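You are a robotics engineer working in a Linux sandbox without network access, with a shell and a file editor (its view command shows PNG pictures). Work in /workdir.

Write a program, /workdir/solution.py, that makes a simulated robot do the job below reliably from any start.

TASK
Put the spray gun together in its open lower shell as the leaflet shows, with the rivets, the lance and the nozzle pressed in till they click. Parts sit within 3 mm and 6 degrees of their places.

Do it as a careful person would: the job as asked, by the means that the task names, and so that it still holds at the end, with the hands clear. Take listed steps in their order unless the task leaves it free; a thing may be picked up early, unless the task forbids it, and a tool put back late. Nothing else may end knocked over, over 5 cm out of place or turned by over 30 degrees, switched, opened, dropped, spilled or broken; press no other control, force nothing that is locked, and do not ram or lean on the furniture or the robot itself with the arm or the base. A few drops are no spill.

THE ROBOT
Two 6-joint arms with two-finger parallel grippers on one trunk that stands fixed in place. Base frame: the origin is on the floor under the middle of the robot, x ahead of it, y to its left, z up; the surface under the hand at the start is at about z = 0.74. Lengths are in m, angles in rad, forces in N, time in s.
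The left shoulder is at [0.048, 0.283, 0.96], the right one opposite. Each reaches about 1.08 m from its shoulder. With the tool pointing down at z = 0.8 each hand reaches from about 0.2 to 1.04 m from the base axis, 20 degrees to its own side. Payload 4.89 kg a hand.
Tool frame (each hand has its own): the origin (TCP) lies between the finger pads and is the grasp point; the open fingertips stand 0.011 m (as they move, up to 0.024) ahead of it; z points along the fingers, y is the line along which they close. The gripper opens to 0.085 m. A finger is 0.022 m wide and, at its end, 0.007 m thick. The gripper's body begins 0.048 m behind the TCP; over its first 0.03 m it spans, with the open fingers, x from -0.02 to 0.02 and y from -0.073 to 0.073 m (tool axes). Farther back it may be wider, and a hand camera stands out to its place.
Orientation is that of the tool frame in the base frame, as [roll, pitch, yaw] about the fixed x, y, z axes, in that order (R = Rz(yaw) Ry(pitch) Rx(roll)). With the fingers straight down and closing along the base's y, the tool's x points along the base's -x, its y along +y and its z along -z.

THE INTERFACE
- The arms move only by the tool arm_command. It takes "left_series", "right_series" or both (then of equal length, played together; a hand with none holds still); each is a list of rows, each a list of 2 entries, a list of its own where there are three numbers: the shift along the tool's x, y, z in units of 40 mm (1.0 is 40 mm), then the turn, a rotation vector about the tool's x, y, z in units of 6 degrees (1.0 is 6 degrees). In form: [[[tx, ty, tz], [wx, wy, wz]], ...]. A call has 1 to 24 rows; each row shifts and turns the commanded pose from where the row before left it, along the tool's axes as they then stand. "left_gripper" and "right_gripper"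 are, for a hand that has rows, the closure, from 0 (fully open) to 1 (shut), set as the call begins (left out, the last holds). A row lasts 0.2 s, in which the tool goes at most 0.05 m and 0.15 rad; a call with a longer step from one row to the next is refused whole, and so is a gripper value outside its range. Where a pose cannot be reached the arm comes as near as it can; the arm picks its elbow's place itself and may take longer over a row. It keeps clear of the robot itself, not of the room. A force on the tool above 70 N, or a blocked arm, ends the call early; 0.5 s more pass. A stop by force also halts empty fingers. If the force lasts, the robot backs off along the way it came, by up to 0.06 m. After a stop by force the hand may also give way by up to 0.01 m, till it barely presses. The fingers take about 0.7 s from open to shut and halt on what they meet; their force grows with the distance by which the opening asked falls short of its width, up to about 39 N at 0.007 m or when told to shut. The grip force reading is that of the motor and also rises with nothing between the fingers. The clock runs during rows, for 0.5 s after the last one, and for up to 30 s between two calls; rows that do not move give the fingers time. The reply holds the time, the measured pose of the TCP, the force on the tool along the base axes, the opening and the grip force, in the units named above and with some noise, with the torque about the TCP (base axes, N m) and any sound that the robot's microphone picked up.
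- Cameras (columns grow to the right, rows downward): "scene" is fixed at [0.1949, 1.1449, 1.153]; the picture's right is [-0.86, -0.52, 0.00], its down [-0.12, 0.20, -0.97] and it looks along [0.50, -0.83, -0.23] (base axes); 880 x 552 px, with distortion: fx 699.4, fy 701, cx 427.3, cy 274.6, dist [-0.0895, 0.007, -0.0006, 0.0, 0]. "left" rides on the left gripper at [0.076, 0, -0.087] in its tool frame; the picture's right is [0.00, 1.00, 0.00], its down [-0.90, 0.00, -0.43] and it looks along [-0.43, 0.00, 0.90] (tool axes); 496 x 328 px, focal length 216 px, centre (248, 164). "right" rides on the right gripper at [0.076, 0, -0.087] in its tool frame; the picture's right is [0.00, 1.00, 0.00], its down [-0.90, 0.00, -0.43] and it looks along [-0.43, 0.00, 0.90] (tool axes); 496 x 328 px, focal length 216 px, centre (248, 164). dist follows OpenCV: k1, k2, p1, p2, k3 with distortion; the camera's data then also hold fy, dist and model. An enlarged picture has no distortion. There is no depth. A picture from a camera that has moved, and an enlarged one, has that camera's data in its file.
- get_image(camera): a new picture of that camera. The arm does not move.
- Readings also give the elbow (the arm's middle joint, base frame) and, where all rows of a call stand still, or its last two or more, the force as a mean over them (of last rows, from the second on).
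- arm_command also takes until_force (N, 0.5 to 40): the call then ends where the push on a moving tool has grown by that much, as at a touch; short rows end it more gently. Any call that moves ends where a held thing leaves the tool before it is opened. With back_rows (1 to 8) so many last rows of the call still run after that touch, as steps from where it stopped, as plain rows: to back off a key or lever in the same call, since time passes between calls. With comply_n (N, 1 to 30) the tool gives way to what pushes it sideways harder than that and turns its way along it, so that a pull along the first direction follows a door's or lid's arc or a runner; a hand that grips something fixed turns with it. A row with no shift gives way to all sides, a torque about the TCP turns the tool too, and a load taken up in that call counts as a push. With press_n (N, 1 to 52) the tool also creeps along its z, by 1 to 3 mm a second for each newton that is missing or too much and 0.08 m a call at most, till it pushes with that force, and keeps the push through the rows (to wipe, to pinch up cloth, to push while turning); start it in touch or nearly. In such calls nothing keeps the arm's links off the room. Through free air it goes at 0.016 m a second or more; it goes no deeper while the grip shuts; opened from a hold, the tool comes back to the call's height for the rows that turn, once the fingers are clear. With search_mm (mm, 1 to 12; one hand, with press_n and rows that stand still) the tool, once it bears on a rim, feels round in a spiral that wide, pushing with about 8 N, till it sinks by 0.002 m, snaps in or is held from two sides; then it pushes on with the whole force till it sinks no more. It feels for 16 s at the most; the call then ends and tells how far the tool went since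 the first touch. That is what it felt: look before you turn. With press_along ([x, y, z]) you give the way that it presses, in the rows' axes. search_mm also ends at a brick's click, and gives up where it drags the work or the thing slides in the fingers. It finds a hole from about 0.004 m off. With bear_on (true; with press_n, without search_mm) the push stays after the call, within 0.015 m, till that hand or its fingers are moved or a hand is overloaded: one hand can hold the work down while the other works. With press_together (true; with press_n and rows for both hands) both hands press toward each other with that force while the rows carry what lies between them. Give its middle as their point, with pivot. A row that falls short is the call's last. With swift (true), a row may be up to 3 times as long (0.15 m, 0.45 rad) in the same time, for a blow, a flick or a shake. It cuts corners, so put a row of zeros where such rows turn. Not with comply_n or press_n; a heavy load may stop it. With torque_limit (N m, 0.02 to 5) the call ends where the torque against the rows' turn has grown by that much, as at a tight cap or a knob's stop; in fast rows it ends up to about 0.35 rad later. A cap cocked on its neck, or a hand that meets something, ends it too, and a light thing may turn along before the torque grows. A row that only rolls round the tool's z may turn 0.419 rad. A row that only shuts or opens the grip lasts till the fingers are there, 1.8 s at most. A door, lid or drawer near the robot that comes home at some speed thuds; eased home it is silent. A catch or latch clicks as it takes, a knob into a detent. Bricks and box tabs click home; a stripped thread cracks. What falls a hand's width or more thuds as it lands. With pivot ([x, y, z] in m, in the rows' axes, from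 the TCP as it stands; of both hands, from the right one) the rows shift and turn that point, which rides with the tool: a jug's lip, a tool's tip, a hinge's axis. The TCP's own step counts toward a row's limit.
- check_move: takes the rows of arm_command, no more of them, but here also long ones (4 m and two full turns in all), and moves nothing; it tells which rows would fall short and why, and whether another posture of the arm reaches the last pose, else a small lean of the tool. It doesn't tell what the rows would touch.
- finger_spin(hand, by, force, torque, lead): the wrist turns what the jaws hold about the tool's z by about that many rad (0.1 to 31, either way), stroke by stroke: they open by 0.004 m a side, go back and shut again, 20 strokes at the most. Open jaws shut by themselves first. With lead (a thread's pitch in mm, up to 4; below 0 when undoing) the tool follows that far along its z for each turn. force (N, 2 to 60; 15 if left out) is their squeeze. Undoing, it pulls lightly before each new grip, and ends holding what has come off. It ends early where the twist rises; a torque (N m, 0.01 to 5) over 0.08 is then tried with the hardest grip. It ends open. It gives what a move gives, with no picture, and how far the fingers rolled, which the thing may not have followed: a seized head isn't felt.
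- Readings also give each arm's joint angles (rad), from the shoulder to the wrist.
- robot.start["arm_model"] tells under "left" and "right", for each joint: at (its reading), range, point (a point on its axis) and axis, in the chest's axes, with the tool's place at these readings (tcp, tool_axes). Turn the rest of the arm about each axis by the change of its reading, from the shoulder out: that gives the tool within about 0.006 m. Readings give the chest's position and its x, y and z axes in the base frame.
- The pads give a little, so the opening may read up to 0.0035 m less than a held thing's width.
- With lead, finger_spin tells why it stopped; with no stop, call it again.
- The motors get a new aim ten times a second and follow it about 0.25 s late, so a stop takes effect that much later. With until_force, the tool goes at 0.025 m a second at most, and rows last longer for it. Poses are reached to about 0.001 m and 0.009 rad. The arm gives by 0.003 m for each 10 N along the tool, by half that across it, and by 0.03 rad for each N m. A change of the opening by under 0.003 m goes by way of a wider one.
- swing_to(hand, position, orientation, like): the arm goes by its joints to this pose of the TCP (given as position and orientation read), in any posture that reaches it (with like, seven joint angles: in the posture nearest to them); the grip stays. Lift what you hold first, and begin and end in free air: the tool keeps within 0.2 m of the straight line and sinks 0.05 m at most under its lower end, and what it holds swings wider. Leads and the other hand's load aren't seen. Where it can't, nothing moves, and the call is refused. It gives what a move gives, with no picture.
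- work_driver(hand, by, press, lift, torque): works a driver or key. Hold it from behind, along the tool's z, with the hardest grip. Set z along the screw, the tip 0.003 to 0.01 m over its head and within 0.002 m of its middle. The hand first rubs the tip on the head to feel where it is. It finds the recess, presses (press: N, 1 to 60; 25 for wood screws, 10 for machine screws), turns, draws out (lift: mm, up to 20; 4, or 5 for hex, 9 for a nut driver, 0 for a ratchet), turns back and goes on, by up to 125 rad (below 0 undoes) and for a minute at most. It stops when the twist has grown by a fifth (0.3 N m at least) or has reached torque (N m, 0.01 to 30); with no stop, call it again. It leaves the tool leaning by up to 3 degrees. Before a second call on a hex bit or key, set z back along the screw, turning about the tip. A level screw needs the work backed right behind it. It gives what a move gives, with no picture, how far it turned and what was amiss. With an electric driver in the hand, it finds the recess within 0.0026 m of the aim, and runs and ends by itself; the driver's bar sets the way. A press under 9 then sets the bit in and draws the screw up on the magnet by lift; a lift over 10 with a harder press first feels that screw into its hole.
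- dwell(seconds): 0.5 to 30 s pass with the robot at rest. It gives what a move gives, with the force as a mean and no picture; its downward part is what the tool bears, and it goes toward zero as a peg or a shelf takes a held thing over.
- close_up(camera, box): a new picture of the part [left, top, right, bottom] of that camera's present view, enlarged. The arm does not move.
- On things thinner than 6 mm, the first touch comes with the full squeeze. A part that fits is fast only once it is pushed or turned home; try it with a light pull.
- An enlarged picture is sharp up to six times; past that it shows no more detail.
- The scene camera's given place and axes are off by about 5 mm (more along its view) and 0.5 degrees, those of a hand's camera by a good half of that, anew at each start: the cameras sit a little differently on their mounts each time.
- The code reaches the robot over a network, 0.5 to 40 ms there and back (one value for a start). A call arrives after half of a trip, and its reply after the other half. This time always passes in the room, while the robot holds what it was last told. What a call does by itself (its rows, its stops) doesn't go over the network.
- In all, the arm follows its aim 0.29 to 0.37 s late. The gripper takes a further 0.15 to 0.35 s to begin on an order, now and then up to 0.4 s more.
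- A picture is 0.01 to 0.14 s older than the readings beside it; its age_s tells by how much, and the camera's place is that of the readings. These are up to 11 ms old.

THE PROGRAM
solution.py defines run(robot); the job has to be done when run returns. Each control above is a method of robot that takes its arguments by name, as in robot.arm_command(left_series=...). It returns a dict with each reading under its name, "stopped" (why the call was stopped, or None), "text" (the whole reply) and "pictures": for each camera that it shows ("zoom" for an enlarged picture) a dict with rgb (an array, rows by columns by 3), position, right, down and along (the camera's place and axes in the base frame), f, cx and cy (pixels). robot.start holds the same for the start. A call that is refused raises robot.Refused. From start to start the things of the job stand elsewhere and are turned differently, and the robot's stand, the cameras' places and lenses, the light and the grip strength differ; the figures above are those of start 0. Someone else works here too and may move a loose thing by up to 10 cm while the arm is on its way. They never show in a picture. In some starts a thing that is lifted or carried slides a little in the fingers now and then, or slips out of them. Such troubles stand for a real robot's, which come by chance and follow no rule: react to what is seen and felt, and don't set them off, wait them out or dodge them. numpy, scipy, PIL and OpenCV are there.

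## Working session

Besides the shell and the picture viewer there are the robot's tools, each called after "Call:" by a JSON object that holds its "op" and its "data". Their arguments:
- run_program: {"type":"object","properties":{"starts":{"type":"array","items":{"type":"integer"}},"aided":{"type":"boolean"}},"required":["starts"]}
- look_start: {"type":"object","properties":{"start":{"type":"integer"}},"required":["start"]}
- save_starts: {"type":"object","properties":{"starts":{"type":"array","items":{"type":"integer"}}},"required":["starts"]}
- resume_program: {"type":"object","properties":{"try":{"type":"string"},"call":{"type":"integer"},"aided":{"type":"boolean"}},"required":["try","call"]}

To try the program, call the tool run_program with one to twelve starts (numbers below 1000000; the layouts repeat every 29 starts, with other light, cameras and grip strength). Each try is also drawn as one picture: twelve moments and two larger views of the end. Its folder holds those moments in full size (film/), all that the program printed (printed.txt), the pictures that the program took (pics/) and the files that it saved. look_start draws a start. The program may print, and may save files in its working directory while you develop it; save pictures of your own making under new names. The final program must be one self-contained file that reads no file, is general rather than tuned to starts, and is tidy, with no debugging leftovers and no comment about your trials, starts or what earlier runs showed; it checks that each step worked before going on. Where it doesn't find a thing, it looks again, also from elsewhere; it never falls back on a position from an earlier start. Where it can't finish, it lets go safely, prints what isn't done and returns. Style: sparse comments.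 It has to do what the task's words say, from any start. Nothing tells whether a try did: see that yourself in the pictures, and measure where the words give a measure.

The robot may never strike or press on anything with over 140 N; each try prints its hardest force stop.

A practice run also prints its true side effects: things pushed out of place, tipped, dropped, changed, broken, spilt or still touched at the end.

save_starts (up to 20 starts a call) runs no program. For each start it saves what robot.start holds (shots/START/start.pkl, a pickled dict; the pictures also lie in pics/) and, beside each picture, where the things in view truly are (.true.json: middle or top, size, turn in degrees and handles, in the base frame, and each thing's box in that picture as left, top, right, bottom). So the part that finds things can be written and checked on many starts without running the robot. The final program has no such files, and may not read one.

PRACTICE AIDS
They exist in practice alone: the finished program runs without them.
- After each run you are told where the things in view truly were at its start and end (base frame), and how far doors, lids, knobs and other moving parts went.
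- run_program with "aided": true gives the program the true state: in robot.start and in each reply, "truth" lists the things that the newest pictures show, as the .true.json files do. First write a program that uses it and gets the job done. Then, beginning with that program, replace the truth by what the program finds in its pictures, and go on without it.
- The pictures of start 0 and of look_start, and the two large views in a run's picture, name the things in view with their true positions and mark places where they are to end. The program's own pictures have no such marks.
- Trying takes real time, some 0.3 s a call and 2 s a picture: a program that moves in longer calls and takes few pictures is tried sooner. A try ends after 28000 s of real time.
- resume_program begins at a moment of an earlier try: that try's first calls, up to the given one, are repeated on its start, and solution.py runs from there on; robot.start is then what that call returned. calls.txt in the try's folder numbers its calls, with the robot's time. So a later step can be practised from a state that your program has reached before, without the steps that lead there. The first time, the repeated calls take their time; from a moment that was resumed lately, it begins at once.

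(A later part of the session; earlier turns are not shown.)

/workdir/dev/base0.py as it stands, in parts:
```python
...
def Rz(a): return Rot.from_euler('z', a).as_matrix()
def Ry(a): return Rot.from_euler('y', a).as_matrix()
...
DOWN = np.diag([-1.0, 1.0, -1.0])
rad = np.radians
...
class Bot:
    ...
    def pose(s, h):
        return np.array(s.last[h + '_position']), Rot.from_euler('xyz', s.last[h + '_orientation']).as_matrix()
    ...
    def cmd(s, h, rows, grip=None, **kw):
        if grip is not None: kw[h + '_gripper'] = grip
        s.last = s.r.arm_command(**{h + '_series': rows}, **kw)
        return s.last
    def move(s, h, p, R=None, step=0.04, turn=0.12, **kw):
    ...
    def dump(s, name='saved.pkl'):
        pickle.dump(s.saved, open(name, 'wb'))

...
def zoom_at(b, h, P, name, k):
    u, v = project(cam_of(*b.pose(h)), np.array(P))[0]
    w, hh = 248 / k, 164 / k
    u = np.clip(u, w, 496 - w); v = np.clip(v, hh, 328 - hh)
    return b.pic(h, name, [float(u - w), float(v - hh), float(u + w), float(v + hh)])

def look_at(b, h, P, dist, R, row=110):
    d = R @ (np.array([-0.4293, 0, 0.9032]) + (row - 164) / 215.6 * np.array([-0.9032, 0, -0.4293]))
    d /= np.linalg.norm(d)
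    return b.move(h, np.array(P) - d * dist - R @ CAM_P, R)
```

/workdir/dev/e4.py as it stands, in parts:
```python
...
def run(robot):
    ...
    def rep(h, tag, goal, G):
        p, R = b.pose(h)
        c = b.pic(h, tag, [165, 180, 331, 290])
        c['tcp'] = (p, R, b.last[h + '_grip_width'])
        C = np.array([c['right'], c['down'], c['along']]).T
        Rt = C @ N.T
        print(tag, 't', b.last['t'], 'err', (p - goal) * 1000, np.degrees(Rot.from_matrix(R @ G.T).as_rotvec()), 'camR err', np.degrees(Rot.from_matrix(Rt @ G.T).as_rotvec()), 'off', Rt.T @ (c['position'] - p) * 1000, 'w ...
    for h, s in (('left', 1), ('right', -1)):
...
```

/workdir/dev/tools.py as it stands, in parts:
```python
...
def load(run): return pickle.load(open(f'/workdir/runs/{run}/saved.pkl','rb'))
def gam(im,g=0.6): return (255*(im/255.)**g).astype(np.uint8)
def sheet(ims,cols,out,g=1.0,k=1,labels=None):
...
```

Call:
{"op": "run_program", "data": {"starts": [0], "aided": true}}

```text
start 0: the program ran to its end; ended at 67 s after 74 calls; force stops 0; side effects: none; picture: runs/008_start0/film.png
truly, at the start (base frame, m): lower gun shell middle [0.848, 0.013, 0.754], turned -90.0 degrees; gun valve pipe middle [0.789, 0.301, 0.751], turned 130.0 degrees; gun trigger middle [0.775, 0.255, 0.75], turned -80.0 degrees; trigger lock middle [0.76, 0.428, 0.75], turned -71.0 degrees; top gun shell middle [0.788, -0.272, 0.748], turned -91.0 degrees; push rivet middle [0.93, -0.137, 0.76], turned 180.0 degrees; push rivet middle [0.93, -0.173, 0.76], turned 180.0 degrees; push rivet middle [0.93, -0.209, 0.76], turned 180.0 degrees; push rivet middle [0.93, -0.245, 0.76], turned 180.0 degrees; push rivet middle [0.93, -0.281, 0.76], turned 180.0 degrees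; short lance middle [0.638, 0.007, 0.751], turned 20.0 degrees; lance nozzle middle [0.93, -0.338, 0.773], turned -167.0 degrees; black lead middle [0.693, -0.436, 0.743]; black plug middle [0.78, -0.415, 0.746], turned -90.0 degrees; black plug middle [0.78, -0.457, 0.746], turned -90.0 degrees; red lead middle [0.697, -0.53, 0.743]
truly, at the end (base frame, m): lower gun shell middle [0.848, 0.013, 0.754], turned -90.0 degrees; gun valve pipe middle [0.789, 0.301, 0.751], turned 130.0 degrees; gun trigger middle [0.775, 0.255, 0.75], turned -80.0 degrees; trigger lock middle [0.76, 0.428, 0.75], turned -71.0 degrees; top gun shell middle [0.788, -0.272, 0.748], turned -91.0 degrees; push rivet middle [0.93, -0.137, 0.76], turned 180.0 degrees; push rivet middle [0.93, -0.173, 0.76], turned 180.0 degrees; push rivet middle [0.93, -0.209, 0.76], turned 180.0 degrees; push rivet middle [0.93, -0.245, 0.76], turned 180.0 degrees; push rivet middle [0.93, -0.281, 0.76], turned 180.0 degrees; short lance middle [0.638, 0.007, 0.751], turned 20.0 degrees; lance nozzle middle [0.93, -0.338, 0.773], turned -167.0 degrees; spray gun leaflet middle [1.1, 0.109, 0.873], turned -79.0 degrees; black lead middle [0.693, -0.436, 0.743]; black plug middle [0.78, -0.415, 0.746], turned -90.0 degrees; black plug middle [0.78, -0.457, 0.746], turned -90.0 degrees
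 1.04, 1.915, 1.571, 0.173] 39.4
ax2 cmd 0.8 [-0.3  1.4  0.3] [-0.   -0.   -0.13] [0.175, 0.873, 0.0, 1.04, 1.915, 1.571, 0.173] 40.2
ax2 cmd 1.2 [-0.1  1.4  1.1] [-0.   -0.   -0.13] [0.175, 0.874, 0.0, 1.042, 1.916, 1.571, 0.173] 41.1
ax2 cmd 1.6 [-0.1  1.4  1.1] [-0.   -0.   -0.13] [0.175, 0.874, 0.0, 1.042, 1.916, 1.571, 0.173] 42.0
ax2 cmd 2.0 [-0.1  1.4  1. ] [0. 0. 0.] [0.175, 0.874, 0.0, 1.042, 1.916, 1.571, 0.173] 42.9
ax2 cmd 2.4 [-0.1  1.4  1. ] [-0.   -0.   -0.13] [0.175, 0.874, 0.0, 1.042, 1.916, 1.571, 0.173] 43.8
ax2 cmd 2.8 [-0.3  1.2  2.2] [-0.   -0.   -0.13] [0.175, 0.876, 0.0, 1.042, 1.918, 1.571, 0.173] 44.6
ax2 cmd 3.2 [-0.2  1.3  3.4] [-0.   -0.   -0.13] [0.175, 0.876, 0.0, 1.044, 1.92, 1.571, 0.173] 45.5
ax2 cmd 2.8 [-0.2  1.3  3.4] [-0.   -0.   -0.13] [0.175, 0.876, 0.0, 1.044, 1.92, 1.571, 0.173] 46.4
ax2 cmd 2.4 [-1.3  2.2  2.2] [-0.   -0.   -0.13] [0.173, 0.876, 0.0, 1.038, 1.916, 1.571, 0.173] 47.3
ax2 cmd 2.0 [-0.8  1.7  1.2] [-0.   -0.   -0.13] [0.173, 0.876, 0.0, 1.038, 1.915, 1.571, 0.173] 48.2
ax2 cmd 1.6 [-0.3  1.2  1.1] [-0.   -0.   -0.13] [0.175, 0.874, 0.0, 1.042, 1.916, 1.571, 0.173] 49.0
ax2 cmd 1.2 [-0.3  1.2  1.1] [-0.   -0.   -0.13] [0.175, 0.874, 0.0, 1.042, 1.916, 1.571, 0.173] 49.9
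ax2 cmd 0.8 [-0.2  1.4  0.2] [0. 0. 0.] [0.175, 0.873, 0.0, 1.04, 1.915, 1.571, 0.173] 50.8
ax2 cmd 0.4 [-0.2  1.5  0.3] [-0.   -0.   -0.13] [0.175, 0.873, 0.0, 1.04, 1.915, 1.571, 0.173] 51.7
ax2 cmd 0.0 [-0.2  1.4  0.3] [0. 0. 0.] [0.175, 0.873, 0.0, 1.04, 1.915, 1.571, 0.173] 52.6
ax2 cmd 3.0 [-0.6  0.6  3. ] [0. 0. 0.] [0.175, 0.878, 0.0, 1.04, 1.918, 1.571, 0.175] 53.5
ax2 cmd 0.0 [-0.6  0.8 -0.2] [0. 0. 0.] [0.175, 0.874, 0.0, 1.038, 1.913, 1.571, 0.175] 54.3
ax2 cmd 3.0 [-0.4  0.7  2.8] [-0.   -0.   -0.13] [0.175, 0.876, 0.0, 1.04, 1.916, 1.571, 0.175] 55.2
ax2 cmd 0.0 [-1.2  1.2 -0.7] [-0.   -0.   -0.13] [0.175, 0.874, 0.0, 1.035, 1.909, 1.571, 0.173] 56.1
updown [-1.9  0.1 -0.4] [-0.   -0.   -0.13] [0.175, 0.878, 0.0, 1.03, 1.908, 1.571, 0.175] 57.9
updown [-1.1 -0.2 -1.1] [-0.   -0.   -0.13] [0.176, 0.874, 0.0, 1.033, 1.908, 1.571, 0.175] 59.6
updown [0.  1.4 0.4] [-0.   -0.   -0.13] [0.175, 0.873, 0.0, 1.04, 1.913, 1.571, 0.173] 61.4
backforth [-0.7  0.7 -0.5] [ 0.    0.11 -0.  ] [0.175, 0.876, 0.0, 1.033, 1.908, 1.571, 0.175] 63.2
backforth [0.  2.4 0.9] [ 0.    0.11 -0.  ] [0.173, 0.874, 0.0, 1.04, 1.913, 1.571, 0.173] 64.9
backforth [-0.7  1.   0.4] [ 0.    0.11 -0.13] [0.175, 0.876, 0.0, 1.035, 1.909, 1.571, 0.175] 66.7
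```

```bash
cd /workdir; cat $(ls -d runs/* | tail -1)/printed.txt | grep -v '^move'
```

```text
0 [0. 0. 0.] [0. 0. 0.] [0.176, 0.874, 0.0, 1.038, 1.913, 1.571, 0.175] 3.2
ax0 cmd 0.4 [0.  0.  0.1] [0. 0. 0.] [0.176, 0.874, 0.0, 1.038, 1.913, 1.571, 0.175] 4.1
ax0 cmd 0.8 [ 0.4  0.7 -0.1] [-0.   -0.   -0.13] [0.175, 0.871, 0.0, 1.044, 1.915, 1.571, 0.175] 5.0
ax0 cmd 1.2 [1.  1.2 0.6] [0. 0. 0.] [0.175, 0.871, 0.0, 1.045, 1.916, 1.571, 0.173] 5.8
ax0 cmd 1.6 [1.  1.1 0.5] [0. 0. 0.] [0.175, 0.871, 0.0, 1.045, 1.916, 1.571, 0.173] 6.7
ax0 cmd 2.0 [1.8 0.9 0.4] [-0.   -0.   -0.13] [0.175, 0.869, 0.0, 1.049, 1.918, 1.571, 0.175] 7.6
ax0 cmd 2.4 [2.4 1.4 0.4] [-0.   -0.   -0.13] [0.175, 0.867, 0.0, 1.054, 1.92, 1.571, 0.173] 8.5
ax0 cmd 2.8 [ 2.3  1.5 -0.6] [-0.   -0.   -0.13] [0.175, 0.866, 0.0, 1.052, 1.918, 1.571, 0.173] 9.4
ax0 cmd 3.2 [ 2.3  1.5 -0.6] [-0.   -0.   -0.13] [0.175, 0.866, 0.0, 1.052, 1.918, 1.571, 0.173] 10.2
ax0 cmd 2.8 [ 2.3  1.5 -0.6] [-0.   -0.   -0.13] [0.175, 0.866, 0.0, 1.052, 1.918, 1.571, 0.173] 11.1
ax0 cmd 2.4 [1.5 2.1 0.4] [-0.   -0.   -0.13] [0.173, 0.869, 0.0, 1.049, 1.918, 1.571, 0.173] 12.0
ax0 cmd 2.0 [1.6 2.1 0.3] [-0.   -0.   -0.13] [0.173, 0.869, 0.0, 1.051, 1.918, 1.571, 0.173] 12.9
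ax0 cmd 1.6 [1.6 2.1 0.3] [-0.   -0.   -0.13] [0.173, 0.869, 0.0, 1.051, 1.918, 1.571, 0.173] 13.8
ax0 cmd 1.2 [0.8 2.5 0.1] [-0.   -0.   -0.13] [0.173, 0.871, 0.0, 1.047, 1.916, 1.571, 0.171] 14.7
ax0 cmd 0.8 [0.3 1.6 0.3] [0. 0. 0.] [0.175, 0.873, 0.0, 1.044, 1.915, 1.571, 0.173] 15.5
ax0 cmd 0.4 [0.3 1.7 0.2] [-0.   -0.   -0.13] [0.173, 0.873, 0.0, 1.044, 1.915, 1.571, 0.173] 16.4
ax0 cmd 0.0 [-0.6  2.2  0.3] [0. 0. 0.] [0.173, 0.874, 0.0, 1.04, 1.913, 1.571, 0.171] 17.3
ax0 cmd 3.0 [ 2.6  1.6 -0.9] [0. 0. 0.] [0.175, 0.866, 0.0, 1.052, 1.918, 1.571, 0.173] 18.2
ax0 cmd 0.0 [-0.5  1.   0.3] [0. 0. 0.] [0.175, 0.874, 0.0, 1.038, 1.913, 1.571, 0.173] 19.1
ax0 cmd 3.0 [2.1 1.  0.2] [0. 0. 0.] [0.175, 0.867, 0.0, 1.051, 1.92, 1.571, 0.175] 19.9
ax0 cmd 0.0 [0.  1.3 0.4] [-0.   -0.   -0.13] [0.175, 0.873, 0.0, 1.04, 1.913, 1.571, 0.173] 20.8
ax1 cmd 0.4 [-0.7  1.8  0.4] [-0.   -0.   -0.13] [0.173, 0.874, 0.0, 1.037, 1.913, 1.571, 0.173] 21.7
ax1 cmd 0.8 [-0.8  1.8  0.3] [-0.   -0.   -0.13] [0.173, 0.874, 0.0, 1.038, 1.913, 1.571, 0.173] 22.6
ax1 cmd 1.2 [-0.8  1.8  0.3] [-0.   -0.   -0.13] [0.173, 0.874, 0.0, 1.037, 1.913, 1.571, 0.173] 23.5
ax1 cmd 1.6 [-0.5  2.7  0.1] [-0.   -0.   -0.13] [0.173, 0.873, 0.0, 1.042, 1.915, 1.571, 0.171] 24.4
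ax1 cmd 2.0 [-0.5  2.7  0.2] [-0.   -0.   -0.13] [0.173, 0.873, 0.0, 1.042, 1.915, 1.571, 0.171] 25.2
ax1 cmd 2.4 [-0.5  2.7  0.2] [-0.   -0.   -0.13] [0.173, 0.873, 0.0, 1.042, 1.915, 1.571, 0.171] 26.1
ax1 cmd 2.8 [-0.69  3.9   0.3 ] [-0.   -0.   -0.13] [0.171, 0.873, 0.0, 1.042, 1.915, 1.571, 0.169] 27.0
ax1 cmd 3.2 [-0.69  3.8   0.3 ] [0. 0. 0.] [0.171, 0.873, 0.0, 1.042, 1.915, 1.571, 0.169] 27.9
ax1 cmd 2.8 [-0.69  3.8   0.3 ] [-0.   -0.   -0.13] [0.171, 0.873, 0.0, 1.042, 1.915, 1.571, 0.169] 28.8
ax1 cmd 2.4 [-0.7  2.9 -0.5] [0. 0. 0.] [0.173, 0.873, 0.0, 1.04, 1.913, 1.571, 0.171] 29.6
ax1 cmd 2.0 [-0.7  3.1 -0.2] [-0.   -0.   -0.13] [0.173, 0.873, 0.0, 1.04, 1.913, 1.571, 0.171] 30.5
ax1 cmd 1.6 [-1.   2.2 -0.3] [-0.   -0.   -0.13] [0.173, 0.874, 0.0, 1.037, 1.911, 1.571, 0.173] 31.4
ax1 cmd 1.2 [-1.   2.1 -0.3] [-0.   -0.   -0.13] [0.173, 0.874, 0.0, 1.037, 1.911, 1.571, 0.173] 32.3
ax1 cmd 0.8 [-1.   2.1 -0.4] [-0.   -0.   -0.13] [0.173, 0.874, 0.0, 1.037, 1.911, 1.571, 0.173] 33.2
ax1 cmd 0.4 [-1.   2.1 -0.4] [-0.   -0.   -0.13] [0.173, 0.874, 0.0, 1.037, 1.911, 1.571, 0.173] 34.0
ax1 cmd 0.0 [-1.   2.1 -0.3] [-0.   -0.   -0.13] [0.173, 0.874, 0.0, 1.037, 1.911, 1.571, 0.173] 34.9
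ax1 cmd 3.0 [-0.89  4.3  -0.7 ] [0. 0. 0.] [0.171, 0.871, 0.0, 1.042, 1.913, 1.571, 0.169] 35.8
ax1 cmd 0.0 [-0.4  1.6  0.6] [-0.   -0.   -0.13] [0.175, 0.874, 0.0, 1.04, 1.915, 1.571, 0.173] 36.7
ax1 cmd 3.0 [-0.19  4.9   0.5 ] [0. 0. 0.] [0.169, 0.871, 0.0, 1.047, 1.918, 1.571, 0.169] 37.6
ax1 cmd 0.0 [-0.3  1.5  0.3] [-0.   -0.   -0.13] [0.175, 0.873, 0.0, 1.04, 1.915, 1.571, 0.173] 38.5
ax2 cmd 0.4 [-0.3  1.4  0.3] [-0.   -0.   -0.13] [0.175, 0.873, 0.0, 1.04, 1.915, 1.571, 0.173] 39.4
ax2 cmd 0.8 [-0.3  1.4  0.3] [-0.   -0.   -0.13] [0.175, 0.873, 0.0, 1.04, 1.915, 1.571, 0.173] 40.2
ax2 cmd 1.2 [-0.1  1.4  1.1] [-0.   -0.   -0.13] [0.175, 0.874, 0.0, 1.042, 1.916, 1.571, 0.173] 41.1
ax2 cmd 1.6 [-0.1  1.4  1.1] [-0.   -0.   -0.13] [0.175, 0.874, 0.0, 1.042, 1.916, 1.571, 0.173] 42.0
ax2 cmd 2.0 [-0.1  1.4  1. ] [0. 0. 0.] [0.175, 0.874, 0.0, 1.042, 1.916, 1.571, 0.173] 42.9
ax2 cmd 2.4 [-0.1  1.4  1. ] [-0.   -0.   -0.13] [0.175, 0.874, 0.0, 1.042, 1.916, 1.571, 0.173] 43.8
ax2 cmd 2.8 [-0.3  1.2  2.2] [-0.   -0.   -0.13] [0.175, 0.876, 0.0, 1.042, 1.918, 1.571, 0.173] 44.6
ax2 cmd 3.2 [-0.2  1.3  3.4] [-0.   -0.   -0.13] [0.175, 0.876, 0.0, 1.044, 1.92, 1.571, 0.173] 45.5
ax2 cmd 2.8 [-0.2  1.3  3.4] [-0.   -0.   -0.13] [0.175, 0.876, 0.0, 1.044, 1.92, 1.571, 0.173] 46.4
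ax2 cmd 2.4 [-1.3  2.2  2.2] [-0.   -0.   -0.13] [0.173, 0.876, 0.0, 1.038, 1.916, 1.571, 0.173] 47.3
ax2 cmd 2.0 [-0.8  1.7  1.2] [-0.   -0.   -0.13] [0.173, 0.876, 0.0, 1.038, 1.915, 1.571, 0.173] 48.2
ax2 cmd 1.6 [-0.3  1.2  1.1] [-0.   -0.   -0.13] [0.175, 0.874, 0.0, 1.042, 1.916, 1.571, 0.173] 49.0
ax2 cmd 1.2 [-0.3  1.2  1.1] [-0.   -0.   -0.13] [0.175, 0.874, 0.0, 1.042, 1.916, 1.571, 0.173] 49.9
ax2 cmd 0.8 [-0.2  1.4  0.2] [0. 0. 0.] [0.175, 0.873, 0.0, 1.04, 1.915, 1.571, 0.173] 50.8
ax2 cmd 0.4 [-0.2  1.5  0.3] [-0.   -0.   -0.13] [0.175, 0.873, 0.0, 1.04, 1.915, 1.571, 0.173] 51.7
ax2 cmd 0.0 [-0.2  1.4  0.3] [0. 0. 0.] [0.175, 0.873, 0.0, 1.04, 1.915, 1.571, 0.173] 52.6
ax2 cmd 3.0 [-0.6  0.6  3. ] [0. 0. 0.] [0.175, 0.878, 0.0, 1.04, 1.918, 1.571, 0.175] 53.5
ax2 cmd 0.0 [-0.6  0.8 -0.2] [0. 0. 0.] [0.175, 0.874, 0.0, 1.038, 1.913, 1.571, 0.175] 54.3
ax2 cmd 3.0 [-0.4  0.7  2.8] [-0.   -0.   -0.13] [0.175, 0.876, 0.0, 1.04, 1.916, 1.571, 0.175] 55.2
ax2 cmd 0.0 [-1.2  1.2 -0.7] [-0.   -0.   -0.13] [0.175, 0.874, 0.0, 1.035, 1.909, 1.571, 0.173] 56.1
updown [-1.9  0.1 -0.4] [-0.   -0.   -0.13] [0.175, 0.878, 0.0, 1.03, 1.908, 1.571, 0.175] 57.9
updown [-1.1 -0.2 -1.1] [-0.   -0.   -0.13] [0.176, 0.874, 0.0, 1.033, 1.908, 1.571, 0.175] 59.6
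updown [0.  1.4 0.4] [-0.   -0.   -0.13] [0.175, 0.873, 0.0, 1.04, 1.913, 1.571, 0.173] 61.4
backforth [-0.7  0.7 -0.5] [ 0.    0.11 -0.  ] [0.175, 0.876, 0.0, 1.033, 1.908, 1.571, 0.175] 63.2
backforth [0.  2.4 0.9] [ 0.    0.11 -0.  ] [0.173, 0.874, 0.0, 1.04, 1.913, 1.571, 0.173] 64.9
backforth [-0.7  1.   0.4] [ 0.    0.11 -0.13] [0.175, 0.876, 0.0, 1.035, 1.909, 1.571, 0.175] 66.7
```

```bash
cd /workdir; cat >> dev/tools.py <<'E'
from scipy.spatial.transform import Rotation as Rot
def T4(p=(0,0,0),R=None):
    T=np.eye(4); T[:3,3]=p
    if R is not None: T[:3,:3]=R
    return T
def planar(x,y,z,yaw): return T4((x,y,z),Rot.from_euler('z',yaw,degrees=True).as_matrix())
def camT(p):
    C=np.array([p['right'],p['down'],p['along']]).T
    u,_,v=np.linalg.svd(C)
    return T4(p['position'],u@v)
def ortho(pics,T,z,xr,yr,k,mount=np.eye(4)):
    xs=np.arange(xr[0],xr[1],1/k)+0.5/k; ys=np.arange(yr[1],yr[0],-1/k)-0.5/k
    X,Y=np.meshgrid(xs,ys)
    P=np.stack([X/1000,Y/1000,0*X+z/1000,0*X+1],-1)
    out=np.zeros(X.shape+(3,),np.uint8)
    for p in pics:
        Q=P@(np.linalg.inv(camT(p)@mount)@T).T
        u=p['cx']+p['f']*Q[...,0]/Q[...,2]-.5; v=p['cy']+p['f']*Q[...,1]/Q[...,2]-.5
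        im=cv2.remap(p['rgb'],u.astype(np.float32),v.astype(np.float32),cv2.INTER_CUBIC)
        m=(u>1)&(v>1)&(u<p['rgb'].shape[1]-2)&(v<p['rgb'].shape[0]-2)
        out[m]=im[m]
    return out
def grid(im,xr,yr,k,step=10):
    o=im.copy(); g=im.copy()
    for x in range(int(np.ceil(xr[0]/step))*step,int(xr[1]),step):
        u=int(round((x-xr[0])*k)); cv2.line(g,(u,0),(u,o.shape[0]),(0,255,255),1)
    for y in range(int(np.ceil(yr[0]/step))*step,int(yr[1]),step):
        v=int(round((yr[1]-y)*k)); cv2.line(g,(0,v),(o.shape[1],v),(0,255,255),1)
    o=cv2.addWeighted(o,.75,g,.25,0)
    for x in range(int(np.ceil(xr[0]/step))*step,int(xr[1]),step):
        cv2.putText(o,str(x),(int((x-xr[0])*k)-10,12),0,0.38,(200,0,200),1)
    for y in range(int(np.ceil(yr[0]/step))*step,int(yr[1]),step):
        cv2.putText(o,str(y),(2,int((yr[1]-y)*k)+4),0,0.38,(200,0,200),1)
    return o
def group(d,n): return [d[n]]+[p for k,p in d.items() if k.startswith(n+'_')]
E
python3 -c "
import sys; sys.path.insert(0,'dev')
from tools import *
d=load('006_start0')
xr=(-115,115);yr=(-98,98)
im=ortho(group(d,'shellA'),planar(.848,.013,.74,-90),14,xr,yr,6)
sheet([grid(gam(im,.5),xr,yr,6)],1,'s1.png')
"
```

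```text
(no output)
```

View /workdir/pics/s1.png

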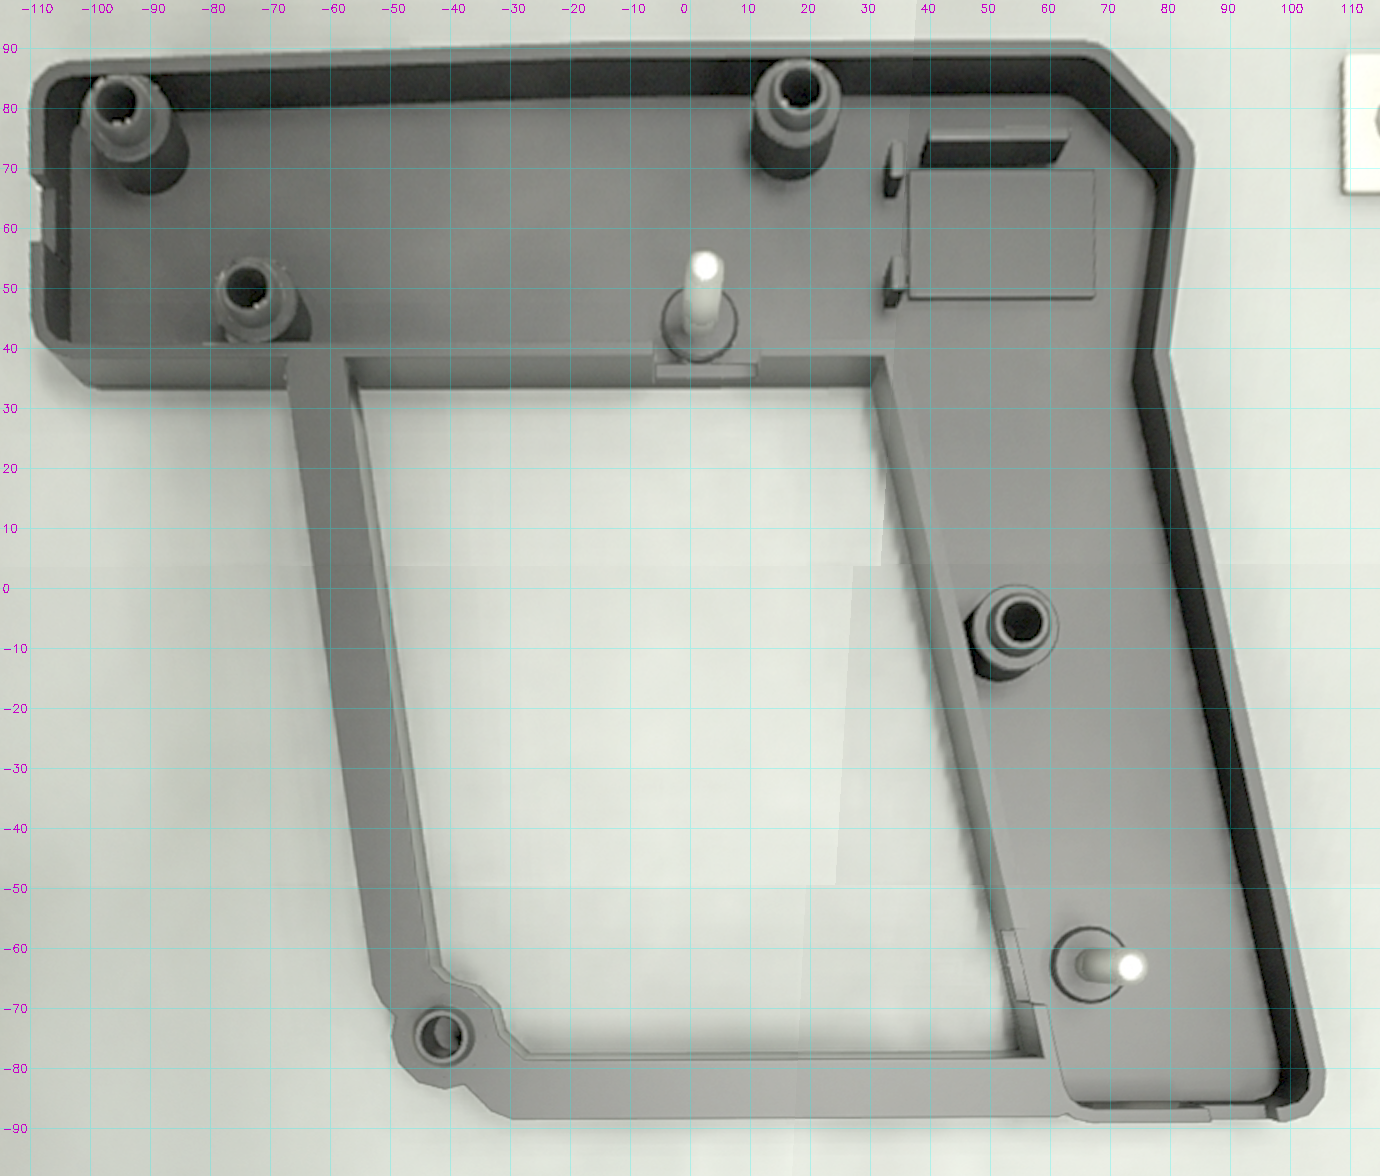

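```bash
cd /workdir; cat > dev/e6.py <<'E'
def run(robot):
    b = Bot(robot)
    Z = [[0,0,0],[0,0,0]]
    for h, s in (('left', 1), ('right', -1)):
        P = np.array([1.07, 0.13, 0.86])
        b.move(h, [0.65, 0.3 * s, 1.1], DOWN)
        for k, (yaw, pitch, roll, d, row) in enumerate([(-10, -25, 0, .3, 120), (-30, -25, 40, .3, 100), (10, -35, -40, .33, 130), (-40, -45, -30, .36, 140), (-15, -15, 0, .28, 150),
                                                   (-20, -50, 60, .3, 70), (-25, -45, -70, .3, 100), (0, -60, 0, .3, 60), (-20, -35, 110, .35, 100), (-20, -40, -110, .36, 120)]):
            if s < 0: yaw = 22 - yaw * 0.5; d += 0.04; roll = -roll
            R = Rz(rad(yaw)) @ Ry(rad(pitch)) @ DOWN @ Rz(rad(roll))
            look_at(b, h, P, d, R, row); b.cmd(h, [Z])
            c = zoom_at(b, h, P, f'{h}{k}', 2.2)
            c['tcp'] = b.pose(h); c['q'] = b.last[h + '_joint angles']
        b.move(h, [0.55, 0.4 * s, 1.1], DOWN)
    b.dump()
E
cat dev/base0.py dev/e6.py > solution.py
```

```text
(no output)
```

Call:
{"op": "run_program", "data": {"starts": [0], "aided": true}}

```text
start 0: the program ran to its end; ended at 82 s after 65 calls; force stops 0; side effects: none; picture: runs/009_start0/film.png
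truly, at the start (base frame, m): lower gun shell middle [0.848, 0.013, 0.754], turned -90.0 degrees; gun valve pipe middle [0.789, 0.301, 0.751], turned 130.0 degrees; gun trigger middle [0.775, 0.255, 0.75], turned -80.0 degrees; trigger lock middle [0.76, 0.428, 0.75], turned -71.0 degrees; top gun shell middle [0.788, -0.272, 0.748], turned -91.0 degrees; push rivet middle [0.93, -0.137, 0.76], turned 180.0 degrees; push rivet middle [0.93, -0.173, 0.76], turned 180.0 degrees; push rivet middle [0.93, -0.209, 0.76], turned 180.0 degrees; push rivet middle [0.93, -0.245, 0.76], turned 180.0 degrees; push rivet middle [0.93, -0.281, 0.76], turned 180.0 degrees; short lance middle [0.638, 0.007, 0.751], turned 20.0 degrees; lance nozzle middle [0.93, -0.338, 0.773], turned -167.0 degrees; black lead middle [0.693, -0.436, 0.743]; black plug middle [0.78, -0.415, 0.746], turned -90.0 degrees; black plug middle [0.78, -0.457, 0.746], turned -90.0 degrees; red lead middle [0.697, -0.53, 0.743]
truly, at the end (base frame, m): lower gun shell middle [0.848, 0.013, 0.754], turned -90.0 degrees; gun valve pipe middle [0.789, 0.301, 0.751], turned 130.0 degrees; gun trigger middle [0.775, 0.255, 0.75], turned -80.0 degrees; trigger lock middle [0.76, 0.428, 0.75], turned -71.0 degrees; top gun shell middle [0.788, -0.272, 0.748], turned -91.0 degrees; push rivet middle [0.93, -0.137, 0.76], turned 180.0 degrees; push rivet middle [0.93, -0.173, 0.76], turned 180.0 degrees; push rivet middle [0.93, -0.209, 0.76], turned 180.0 degrees; push rivet middle [0.93, -0.245, 0.76], turned 180.0 degrees; push rivet middle [0.93, -0.281, 0.76], turned 180.0 degrees; short lance middle [0.638, 0.007, 0.751], turned 20.0 degrees; lance nozzle middle [0.93, -0.338, 0.773], turned -167.0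 degrees; spray gun leaflet middle [1.1, 0.109, 0.873], turned -79.0 degrees
move left [0.65 0.3  1.1 ] err mm [-1.4 -0.2 -0.4] deg [-0.09  0.   -0.09] t 1.5 pics []
move left [0.9886 0.1444 1.0468] err mm [ 1.  -0.5  0.1] deg [-0.15  0.22  0.02] t 4.2 pics []
move left [1.0017 0.1475 1.0594] err mm [-4.5  1.1 -4.7] deg [-3.56  1.04 12.8 ] t 7.4 pics []
move left [0.9315 0.0942 1.0403] err mm [-0.4  0.   0.1] deg [-0.19  0.02 -0.01] t 12.2 pics []
move left [0.8999 0.2455 1.0136] err mm [-0.5  0.9  0.6] deg [ 0.13 -0.34 -0.02] t 15.6 pics []
move left [1.001  0.1485 1.0201] err mm [-16.6  14.6  -2.6] deg [-4.1  -2.87  0.39] t 19.2 pics []
move left [0.9172 0.1246 1.0222] err mm [ 1.  -0.2 -0.1] deg [ 0.   -0.07 -0.03] t 23.9 pics []
move left [0.9541 0.2148 1.0152] err mm [ 0.2  0.3 -0.1] deg [-0.04  0.16 -0.03] t 29.3 pics []
move left [0.9244 0.13   1.0338] err mm [-0.6 -0.7  0.8] deg [ 0.19 -0.1   0.12] t 32.7 pics []
move left [0.9177 0.1635 1.0677] err mm [ 1.2 -0.1 -1. ] deg [-0.11 -0.1  -0.14] t 38.1 pics []
move left [0.9107 0.1776 1.0634] err mm [ 5.4 -9.1  2.5] deg [-48.89  19.41  68.16] t 41.5 pics []
move left [0.55 0.4  1.1 ] err mm [ 365.4 -232.4  -33.3] deg [-53.56  15.45 167.79] t 44.2 pics []
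move right [ 0.65 -0.3   1.1 ] err mm [-0.2 -1.2 -0.2] deg [0.09 0.   0.03] t 45.5 pics []
move right [0.9739 0.0811 1.0779] err mm [-72.1 -83.1   4.1] deg [-0.99  5.22 -5.9 ] t 48.5 pics []
move right [0.9899 0.0885 1.0932] err mm [-87.  -89.4 -12.8] deg [ 11.77  12.3  -51.58] t 50.2 pics []
move right [0.9004 0.0975 1.0667] err mm [  2.7 -14.6  24.8] deg [ 2.88 -3.27  3.9 ] t 53.2 pics []
move right [ 0.8739 -0.0098  1.0323] err mm [-12.9  12.4 -14.7] deg [-2.99  3.22 -3.63] t 55.9 pics []
move right [0.987  0.0831 1.0522] err mm [-57.9 -38.9 -17.6] deg [11.5  -6.07 -8.3 ] t 58.3 pics []
move right [0.8937 0.0861 1.0474] err mm [ 0.1  1.4 -1.2] deg [-0.04  0.19  0.23] t 62.3 pics []
move right [0.9421 0.0153 1.0417] err mm [-0.4 -0.2  0.1] deg [ 0.15 -0.11 -0.12] t 67.7 pics []
move right [0.903  0.0625 1.054 ] err mm [0.3 0.3 0.5] deg [-0.19 -0.19  0.01] t 71.3 pics []
move right [0.9133 0.0495 1.1013] err mm [ 0.3  0.9 -0.6] deg [0.19 0.25 0.2 ] t 76.5 pics []
move right [0.9002 0.0461 1.0952] err mm [7.  3.  4.2] deg [ 42.83  27.97 -67.15] t 79.9 pics []
move right [ 0.55 -0.4   1.1 ] err mm [356.3 448.8  -0.6] deg [  49.28   17.98 -155.47] t 81.7 pics []
```

```bash
cd /workdir; cat > dev/ba.py <<'E'
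import sys; sys.path.insert(0,'dev')
from tools import *
from scipy.optimize import least_squares
np.set_printoptions(precision=3,suppress=True,linewidth=200)
d=load('009_start0')
N=T4([0.076,0,-0.087],np.array([[0,1,0],[-0.9032,0,-0.4293],[-0.4293,0,0.9032]]).T); u,_,v=np.linalg.svd(N[:3,:3]); N[:3,:3]=u@v
def ex(x): return T4(x[:3],Rot.from_rotvec(x[3:6]).as_matrix())
# leaflet frame: x right on the sheet, y up the sheet
def leafT(x):
    R=Rot.from_euler('z',11,degrees=True).as_matrix()@np.array([[0,-1,0],[0.57,0,0.82],[-0.82,0,0.57]]).T
    u,_,v=np.linalg.svd(R)
    return T4([1.1,0.109,0.873],u@v)@ex(x)
L=leafT(np.zeros(6)); k=3;xr=(-230,230);yr=(-190,190)
sift=cv2.SIFT_create(contrastThreshold=0.02)
names=list(d); F={}
ims=[]
for n in names:
    im=ortho([d[n]],L,0,xr,yr,k); ims.append(im)
    g=cv2.cvtColor(im,cv2.COLOR_RGB2GRAY)
    F[n]=(g,)+sift.detectAndCompute(g,cv2.erode((g>0).astype(np.uint8),np.ones((15,15))))
sheet(ims,5,'s1.png',k=0.25,labels=names)
def topix(n,q):
    P=np.c_[(q[:,0]+.5)/k+xr[0],yr[1]-(q[:,1]+.5)/k,0*q[:,0]]/1000
    Q=np.c_[P,np.ones(len(P))]@(np.linalg.inv(camT(d[n]))@L).T
    return Q[:,:2]/Q[:,2:3]
pairs=[]
for i,a in enumerate(names):
    for b in names[:i]:
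        m=[x for x,y in cv2.BFMatcher().knnMatch(F[a][2],F[b][2],k=2) if x.distance<0.75*y.distance]
        if len(m)<15: continue
        A=np.float32([F[a][1][x.queryIdx].pt for x in m]);B=np.float32([F[b][1][x.trainIdx].pt for x in m])
        H,ok=cv2.findHomography(A,B,cv2.RANSAC,1.5)
        if H is None or ok.sum()<25: continue
        ok=np.flatnonzero(ok)[::max(1,int(ok.sum())//40)]
        pairs.append((a,b,topix(a,A[ok]),topix(b,B[ok])))
print(len(pairs))
def run(src,extra):
    def res(x,per=False):
        Li=np.linalg.inv(leafT(np.r_[0,0,x[0],x[1],x[2],0]))
        def pt(n,q):
            o=3 if n[0]=='l' else 10
            G=camT(d[n]) if src=='cam' else T4(*d[n]['tcp'])@N
            if n[0]=='r': G=ex(np.r_[x[17:20],x[20:23]*(extra>1)])@G
            C=Li@G@ex(x[o:o+6])
            r=np.c_[q/(1+x[o+6]*(extra>0)),np.ones(len(q))]@C[:3,:3].T
            return C[:2,3]-r[:,:2]*C[2,3]/r[:,2:3]
        R=[(pt(a,A)-pt(b,B))*1000 for a,b,A,B in pairs]
        if per: return R
        return np.r_[np.concatenate(R).ravel(),x*1e-2]
    s=least_squares(res,np.zeros(23),loss='soft_l1',f_scale=0.3,x_scale=1e-3)
    x=s.x;R=res(x,True)
    print(src,extra,'pair mean rms',np.sqrt(np.mean([ (r.mean(0)**2).sum() for r in R])),'med',np.median(np.abs(s.fun)))
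    for o in (3,10): print('  ',x[o:o+3]*1000,np.degrees(x[o+3:o+6]),'f',x[o+6])
    print('   right base',x[17:20]*1000,np.degrees(x[20:23]),'plane',x[:3])
    return x
for src in ('cam','tcp'):
    for e in (0,1,2):
        x=run(src,e)
        if src=='cam' and e==0: pickle.dump({'left':ex(x[3:9]),'right':ex(x[10:16])},open('dev/mount0.pkl','wb'))
E
time python3 dev/ba.py
```

```text
190
cam 0 pair mean rms 0.24695372699136386 med 0.16142786907039075
   [-0.622 -1.481  1.263] [-0.077 -0.245  0.102] f -9.028789755393996e-19
   [-0.408  1.705  3.369] [-0.023 -0.008  0.063] f 3.427735378048131e-19
   right base [ 1.471 -0.954 -1.399] [0. 0. 0.] plane [ 0.019  0.082 -0.004]
cam 1 pair mean rms 0.24065124924399128 med 0.1599707823301058
   [-0.592 -1.388  0.586] [-0.057 -0.251  0.104] f 0.0025493098410062005
   [-0.373  1.672  3.749] [-0.028 -0.013  0.063] f -0.0011423430868778583
   right base [ 1.494 -0.95  -1.429] [0. 0. 0.] plane [ 0.019  0.082 -0.004]
cam 2 pair mean rms 0.23918714989375423 med 0.16023668418965742
   [-0.588 -1.373  0.586] [-0.055 -0.26   0.134] f 0.0026256462941187824
   [-0.351  1.671  3.64 ] [-0.031 -0.013  0.05 ] f -0.0008201290543470582
   right base [ 1.585  0.416 -1.743] [ 0.036 -0.012 -0.043] plane [ 0.019  0.082 -0.004]
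tcp 0 pair mean rms 0.3900612696004235 med 0.20626671415777814
   [-1.275 -2.063  0.777] [-0.209 -0.118  0.145] f -3.523452105468643e-17
   [0.044 0.29  3.643] [-0.207 -0.067  0.053] f -4.2364266992470345e-17
   right base [-0.066 -0.188  0.065] [0. 0. 0.] plane [ 0.019  0.084 -0.006]
tcp 1 pair mean rms 0.38905502134135683 med 0.20536197958916091
   [-1.282 -2.091  1.072] [-0.217 -0.117  0.149] f -0.0011661408692046696
   [0.11  0.265 4.207] [-0.211 -0.078  0.054] f -0.0017175887775881056
   right base [-0.075 -0.199  0.076] [0. 0. 0.] plane [ 0.019  0.084 -0.006]
tcp 2 pair mean rms 0.38889223712212534 med 0.20547796277602115
   [-1.258 -2.115  1.151] [-0.222 -0.122  0.15 ] f -0.0014849552231305744
   [0.091 0.258 4.161] [-0.213 -0.075  0.052] f -0.001560525999178941
   right base [-0.685 -0.068  0.817] [-0.032  0.036 -0.032] plane [ 0.019  0.084 -0.006]
real	1m1.340s
user	1m34.478s
sys	0m1.200s
```

```bash
cd /workdir; python3 - <<'E'
s=open('dev/ba.py').read()
s=s.replace("G=camT(d[n]) if src=='cam' else T4(*d[n]['tcp'])@N","G=camT(d[n]) if src=='cam' else T4(d[n]['tcp'][0],camT(d[n])[:3,:3]@N[:3,:3].T)@N")
s=s[:s.index("for src in")]+"""
for n in names:
    G=camT(d[n])@np.linalg.inv(N); p,R=d[n]['tcp']
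    print(n,(G[:3,3]-p)*1000,np.degrees(Rot.from_matrix(G[:3,:3]@R.T).as_rotvec()),np.degrees(Rot.from_matrix(R.T@G[:3,:3]).as_rotvec()))
run('hyb',0)
"""
open('dev/ba2.py','w').write(s)
E
python3 dev/ba2.py
```

```text
190
left0 [ 0.527  0.512 -0.325] [-0.032 -0.019  0.153] [-0.039 -0.025 -0.151]
left1 [ 0.494  0.719 -0.321] [-0.048  0.02   0.176] [-0.026  0.014 -0.181]
left2 [ 0.252  0.733 -0.142] [0.06  0.017 0.15 ] [-0.109 -0.083 -0.087]
left3 [ 0.687  0.682 -0.346] [ 0.015 -0.027  0.142] [-0.1   -0.069 -0.079]
left4 [ 0.332  0.554 -0.313] [0.003 0.048 0.139] [-0.037  0.039 -0.137]
left5 [ 0.889  0.716 -0.509] [-0.017 -0.015  0.093] [-0.05   0.045 -0.068]
left6 [ 0.318  0.477 -0.406] [ 0.041 -0.012  0.137] [-0.049 -0.117 -0.067]
left7 [ 0.596  0.628 -0.452] [ 0.005 -0.013  0.089] [-0.08  -0.012 -0.04 ]
left8 [0.863 0.664 0.344] [-0.055  0.108  0.112] [ 0.075 -0.036 -0.142]
left9 [ 0.713  0.268 -0.047] [0.041 0.187 0.142] [ 0.116 -0.167 -0.125]
right0 [-0.518  1.553  0.633] [0.021 0.018 0.057] [-0.044  0.011 -0.045]
right1 [-0.41   1.791  0.573] [-0.003 -0.017  0.138] [-0.039 -0.013 -0.133]
right2 [-0.197  1.943  0.565] [-0.035  0.031  0.085] [ 0.001  0.056 -0.078]
right3 [-0.479  1.732  0.846] [-0.016 -0.031  0.006] [ 0.011 -0.023 -0.025]
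right4 [-0.436  1.958  0.12 ] [-0.014  0.024  0.143] [-0.056  0.047 -0.126]
right5 [-0.369  1.503  0.611] [0.09  0.015 0.155] [-0.056 -0.167 -0.036]
right6 [-0.124  2.053  0.525] [ 0.002 -0.01   0.109] [-0.035  0.067 -0.08 ]
right7 [-0.054  1.757  0.245] [ 0.04  -0.01   0.099] [-0.103 -0.025 -0.021]
right8 [-0.194  1.095  1.095] [0.029 0.081 0.155] [-0.002 -0.153 -0.089]
right9 [-0.037  1.691  0.884] [-0.055  0.205  0.106] [ 0.06  -0.223 -0.055]
hyb 0 pair mean rms 0.21105591220529357 med 0.14591909013379756
   [-0.946 -1.796  0.966] [-0.102 -0.166  0.135] f -3.043343348354286e-17
   [-0.161  0.831  3.34 ] [-0.102 -0.025  0.052] f 1.6393611072387372e-18
   right base [ 0.561  0.088 -0.336] [0. 0. 0.] plane [ 0.019  0.083 -0.004]
```

```bash
cd /workdir; cat >> dev/tools.py <<'E'
def ex(x): return T4(x[:3],Rot.from_rotvec(x[3:6]).as_matrix())
M0={'left':ex(np.r_[np.array([-0.946,-1.796,0.966])/1000,np.radians([-0.102,-0.166,0.135])]),'right':ex(np.r_[np.array([-0.161,0.831,3.34])/1000,np.radians([-0.102,-0.025,0.052])])}
BIAS={'left':np.array([0.45,0.6,-0.3])/1000,'right':np.array([-0.5,1.35,0.7])/1000}
def load6():
    d=load('006_start0')
    for k,p in d.items():
        p['hand']='right' if k.startswith(('top','strip','shellD')) else 'left'
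        p['position']=p['position']-BIAS[p['hand']]
    return d
E
python3 -c "
import sys; sys.path.insert(0,'dev')
from tools import *
d=load6()
xr=(-115,115);yr=(-98,98)
a=ortho(group(d,'topC')+group(d,'topA'),planar(.788,-.272,.74,-91),16,xr,yr,6,M0['right'])
b=ortho(group(d,'topC')+group(d,'topB'),planar(.788,-.272,.74,-91),16,xr,yr,6,M0['right'])
sheet([grid(gam(b,.6),xr,yr,6)],1,'s1.png')
"
```

```text
(no output)
```

View /workdir/pics/s1.png

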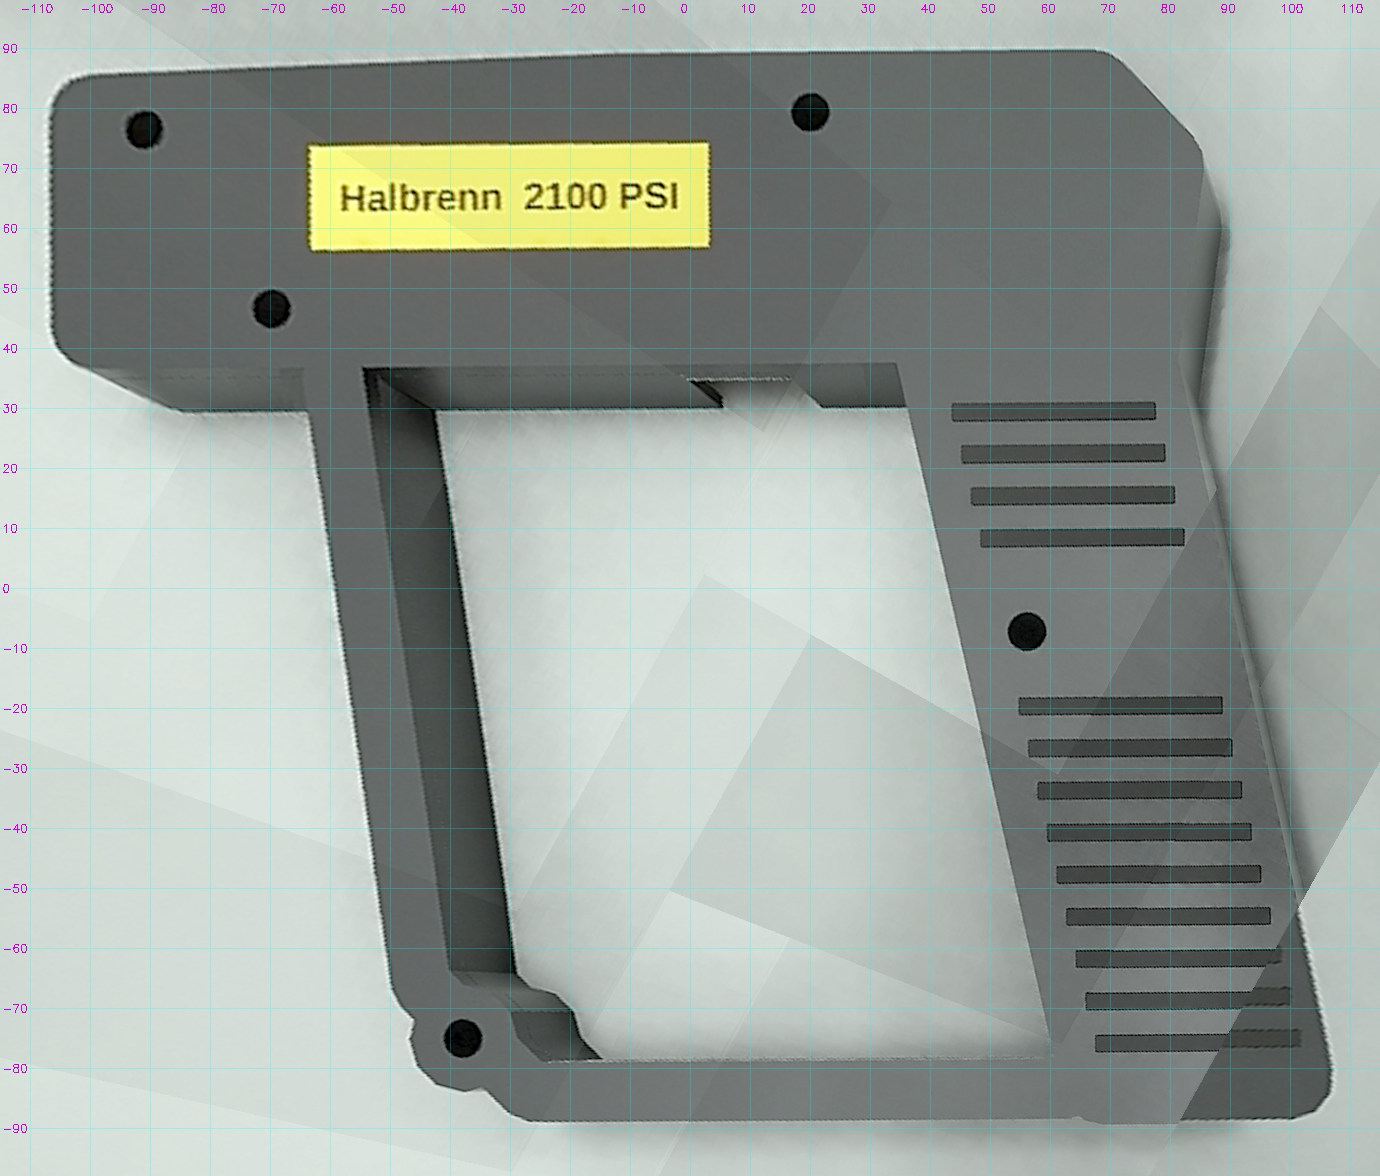

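```bash
cd /workdir; python3 -c "
import sys; sys.path.insert(0,'dev')
from tools import *
d=load6()
M=M0['left']
xr=(-22,22);yr=(-62,62)
a=grid(ortho(group(d,'pipeB'),planar(.775,.255,.74,-80),20,xr,yr,9,M),xr,yr,9,5)
a2=grid(ortho(group(d,'pipeA'),planar(.775,.255,.74,-80),20,xr,yr,9,M),xr,yr,9,5)
xr=(-28,28);yr=(-14,14)
b=grid(ortho(group(d,'pipeA'),planar(.76,.428,.74,-71),20,xr,yr,12,M),xr,yr,12,5)
b2=grid(ortho(group(d,'pipeC'),planar(.76,.428,.74,-71),20,xr,yr,12,M),xr,yr,12,5)
c=np.zeros((a.shape[0],b.shape[1],3),np.uint8); c[:2*b.shape[0]]=np.vstack([b,b2])
sheet([np.hstack([a,a2,c])],1,'s1.png')
xr=(-150,150);yr=(-80,80)
b=grid(ortho(group(d,'pipeA'),planar(.789,.301,.74,-90),11,xr,yr,5,M),xr,yr,5,10)
xr=(-102,102);yr=(-18,18)
l=[grid(gam(ortho(group(d,n),planar(.638,.007,.74,-70),11.5,xr,yr,1500/204,M),.8),xr,yr,1500/204,10)[:,:1500] for n in ['lanceA','lanceB']]
sheet([np.vstack([b]+l)],1,'s2.png')
"
```

```text
(no output)
```

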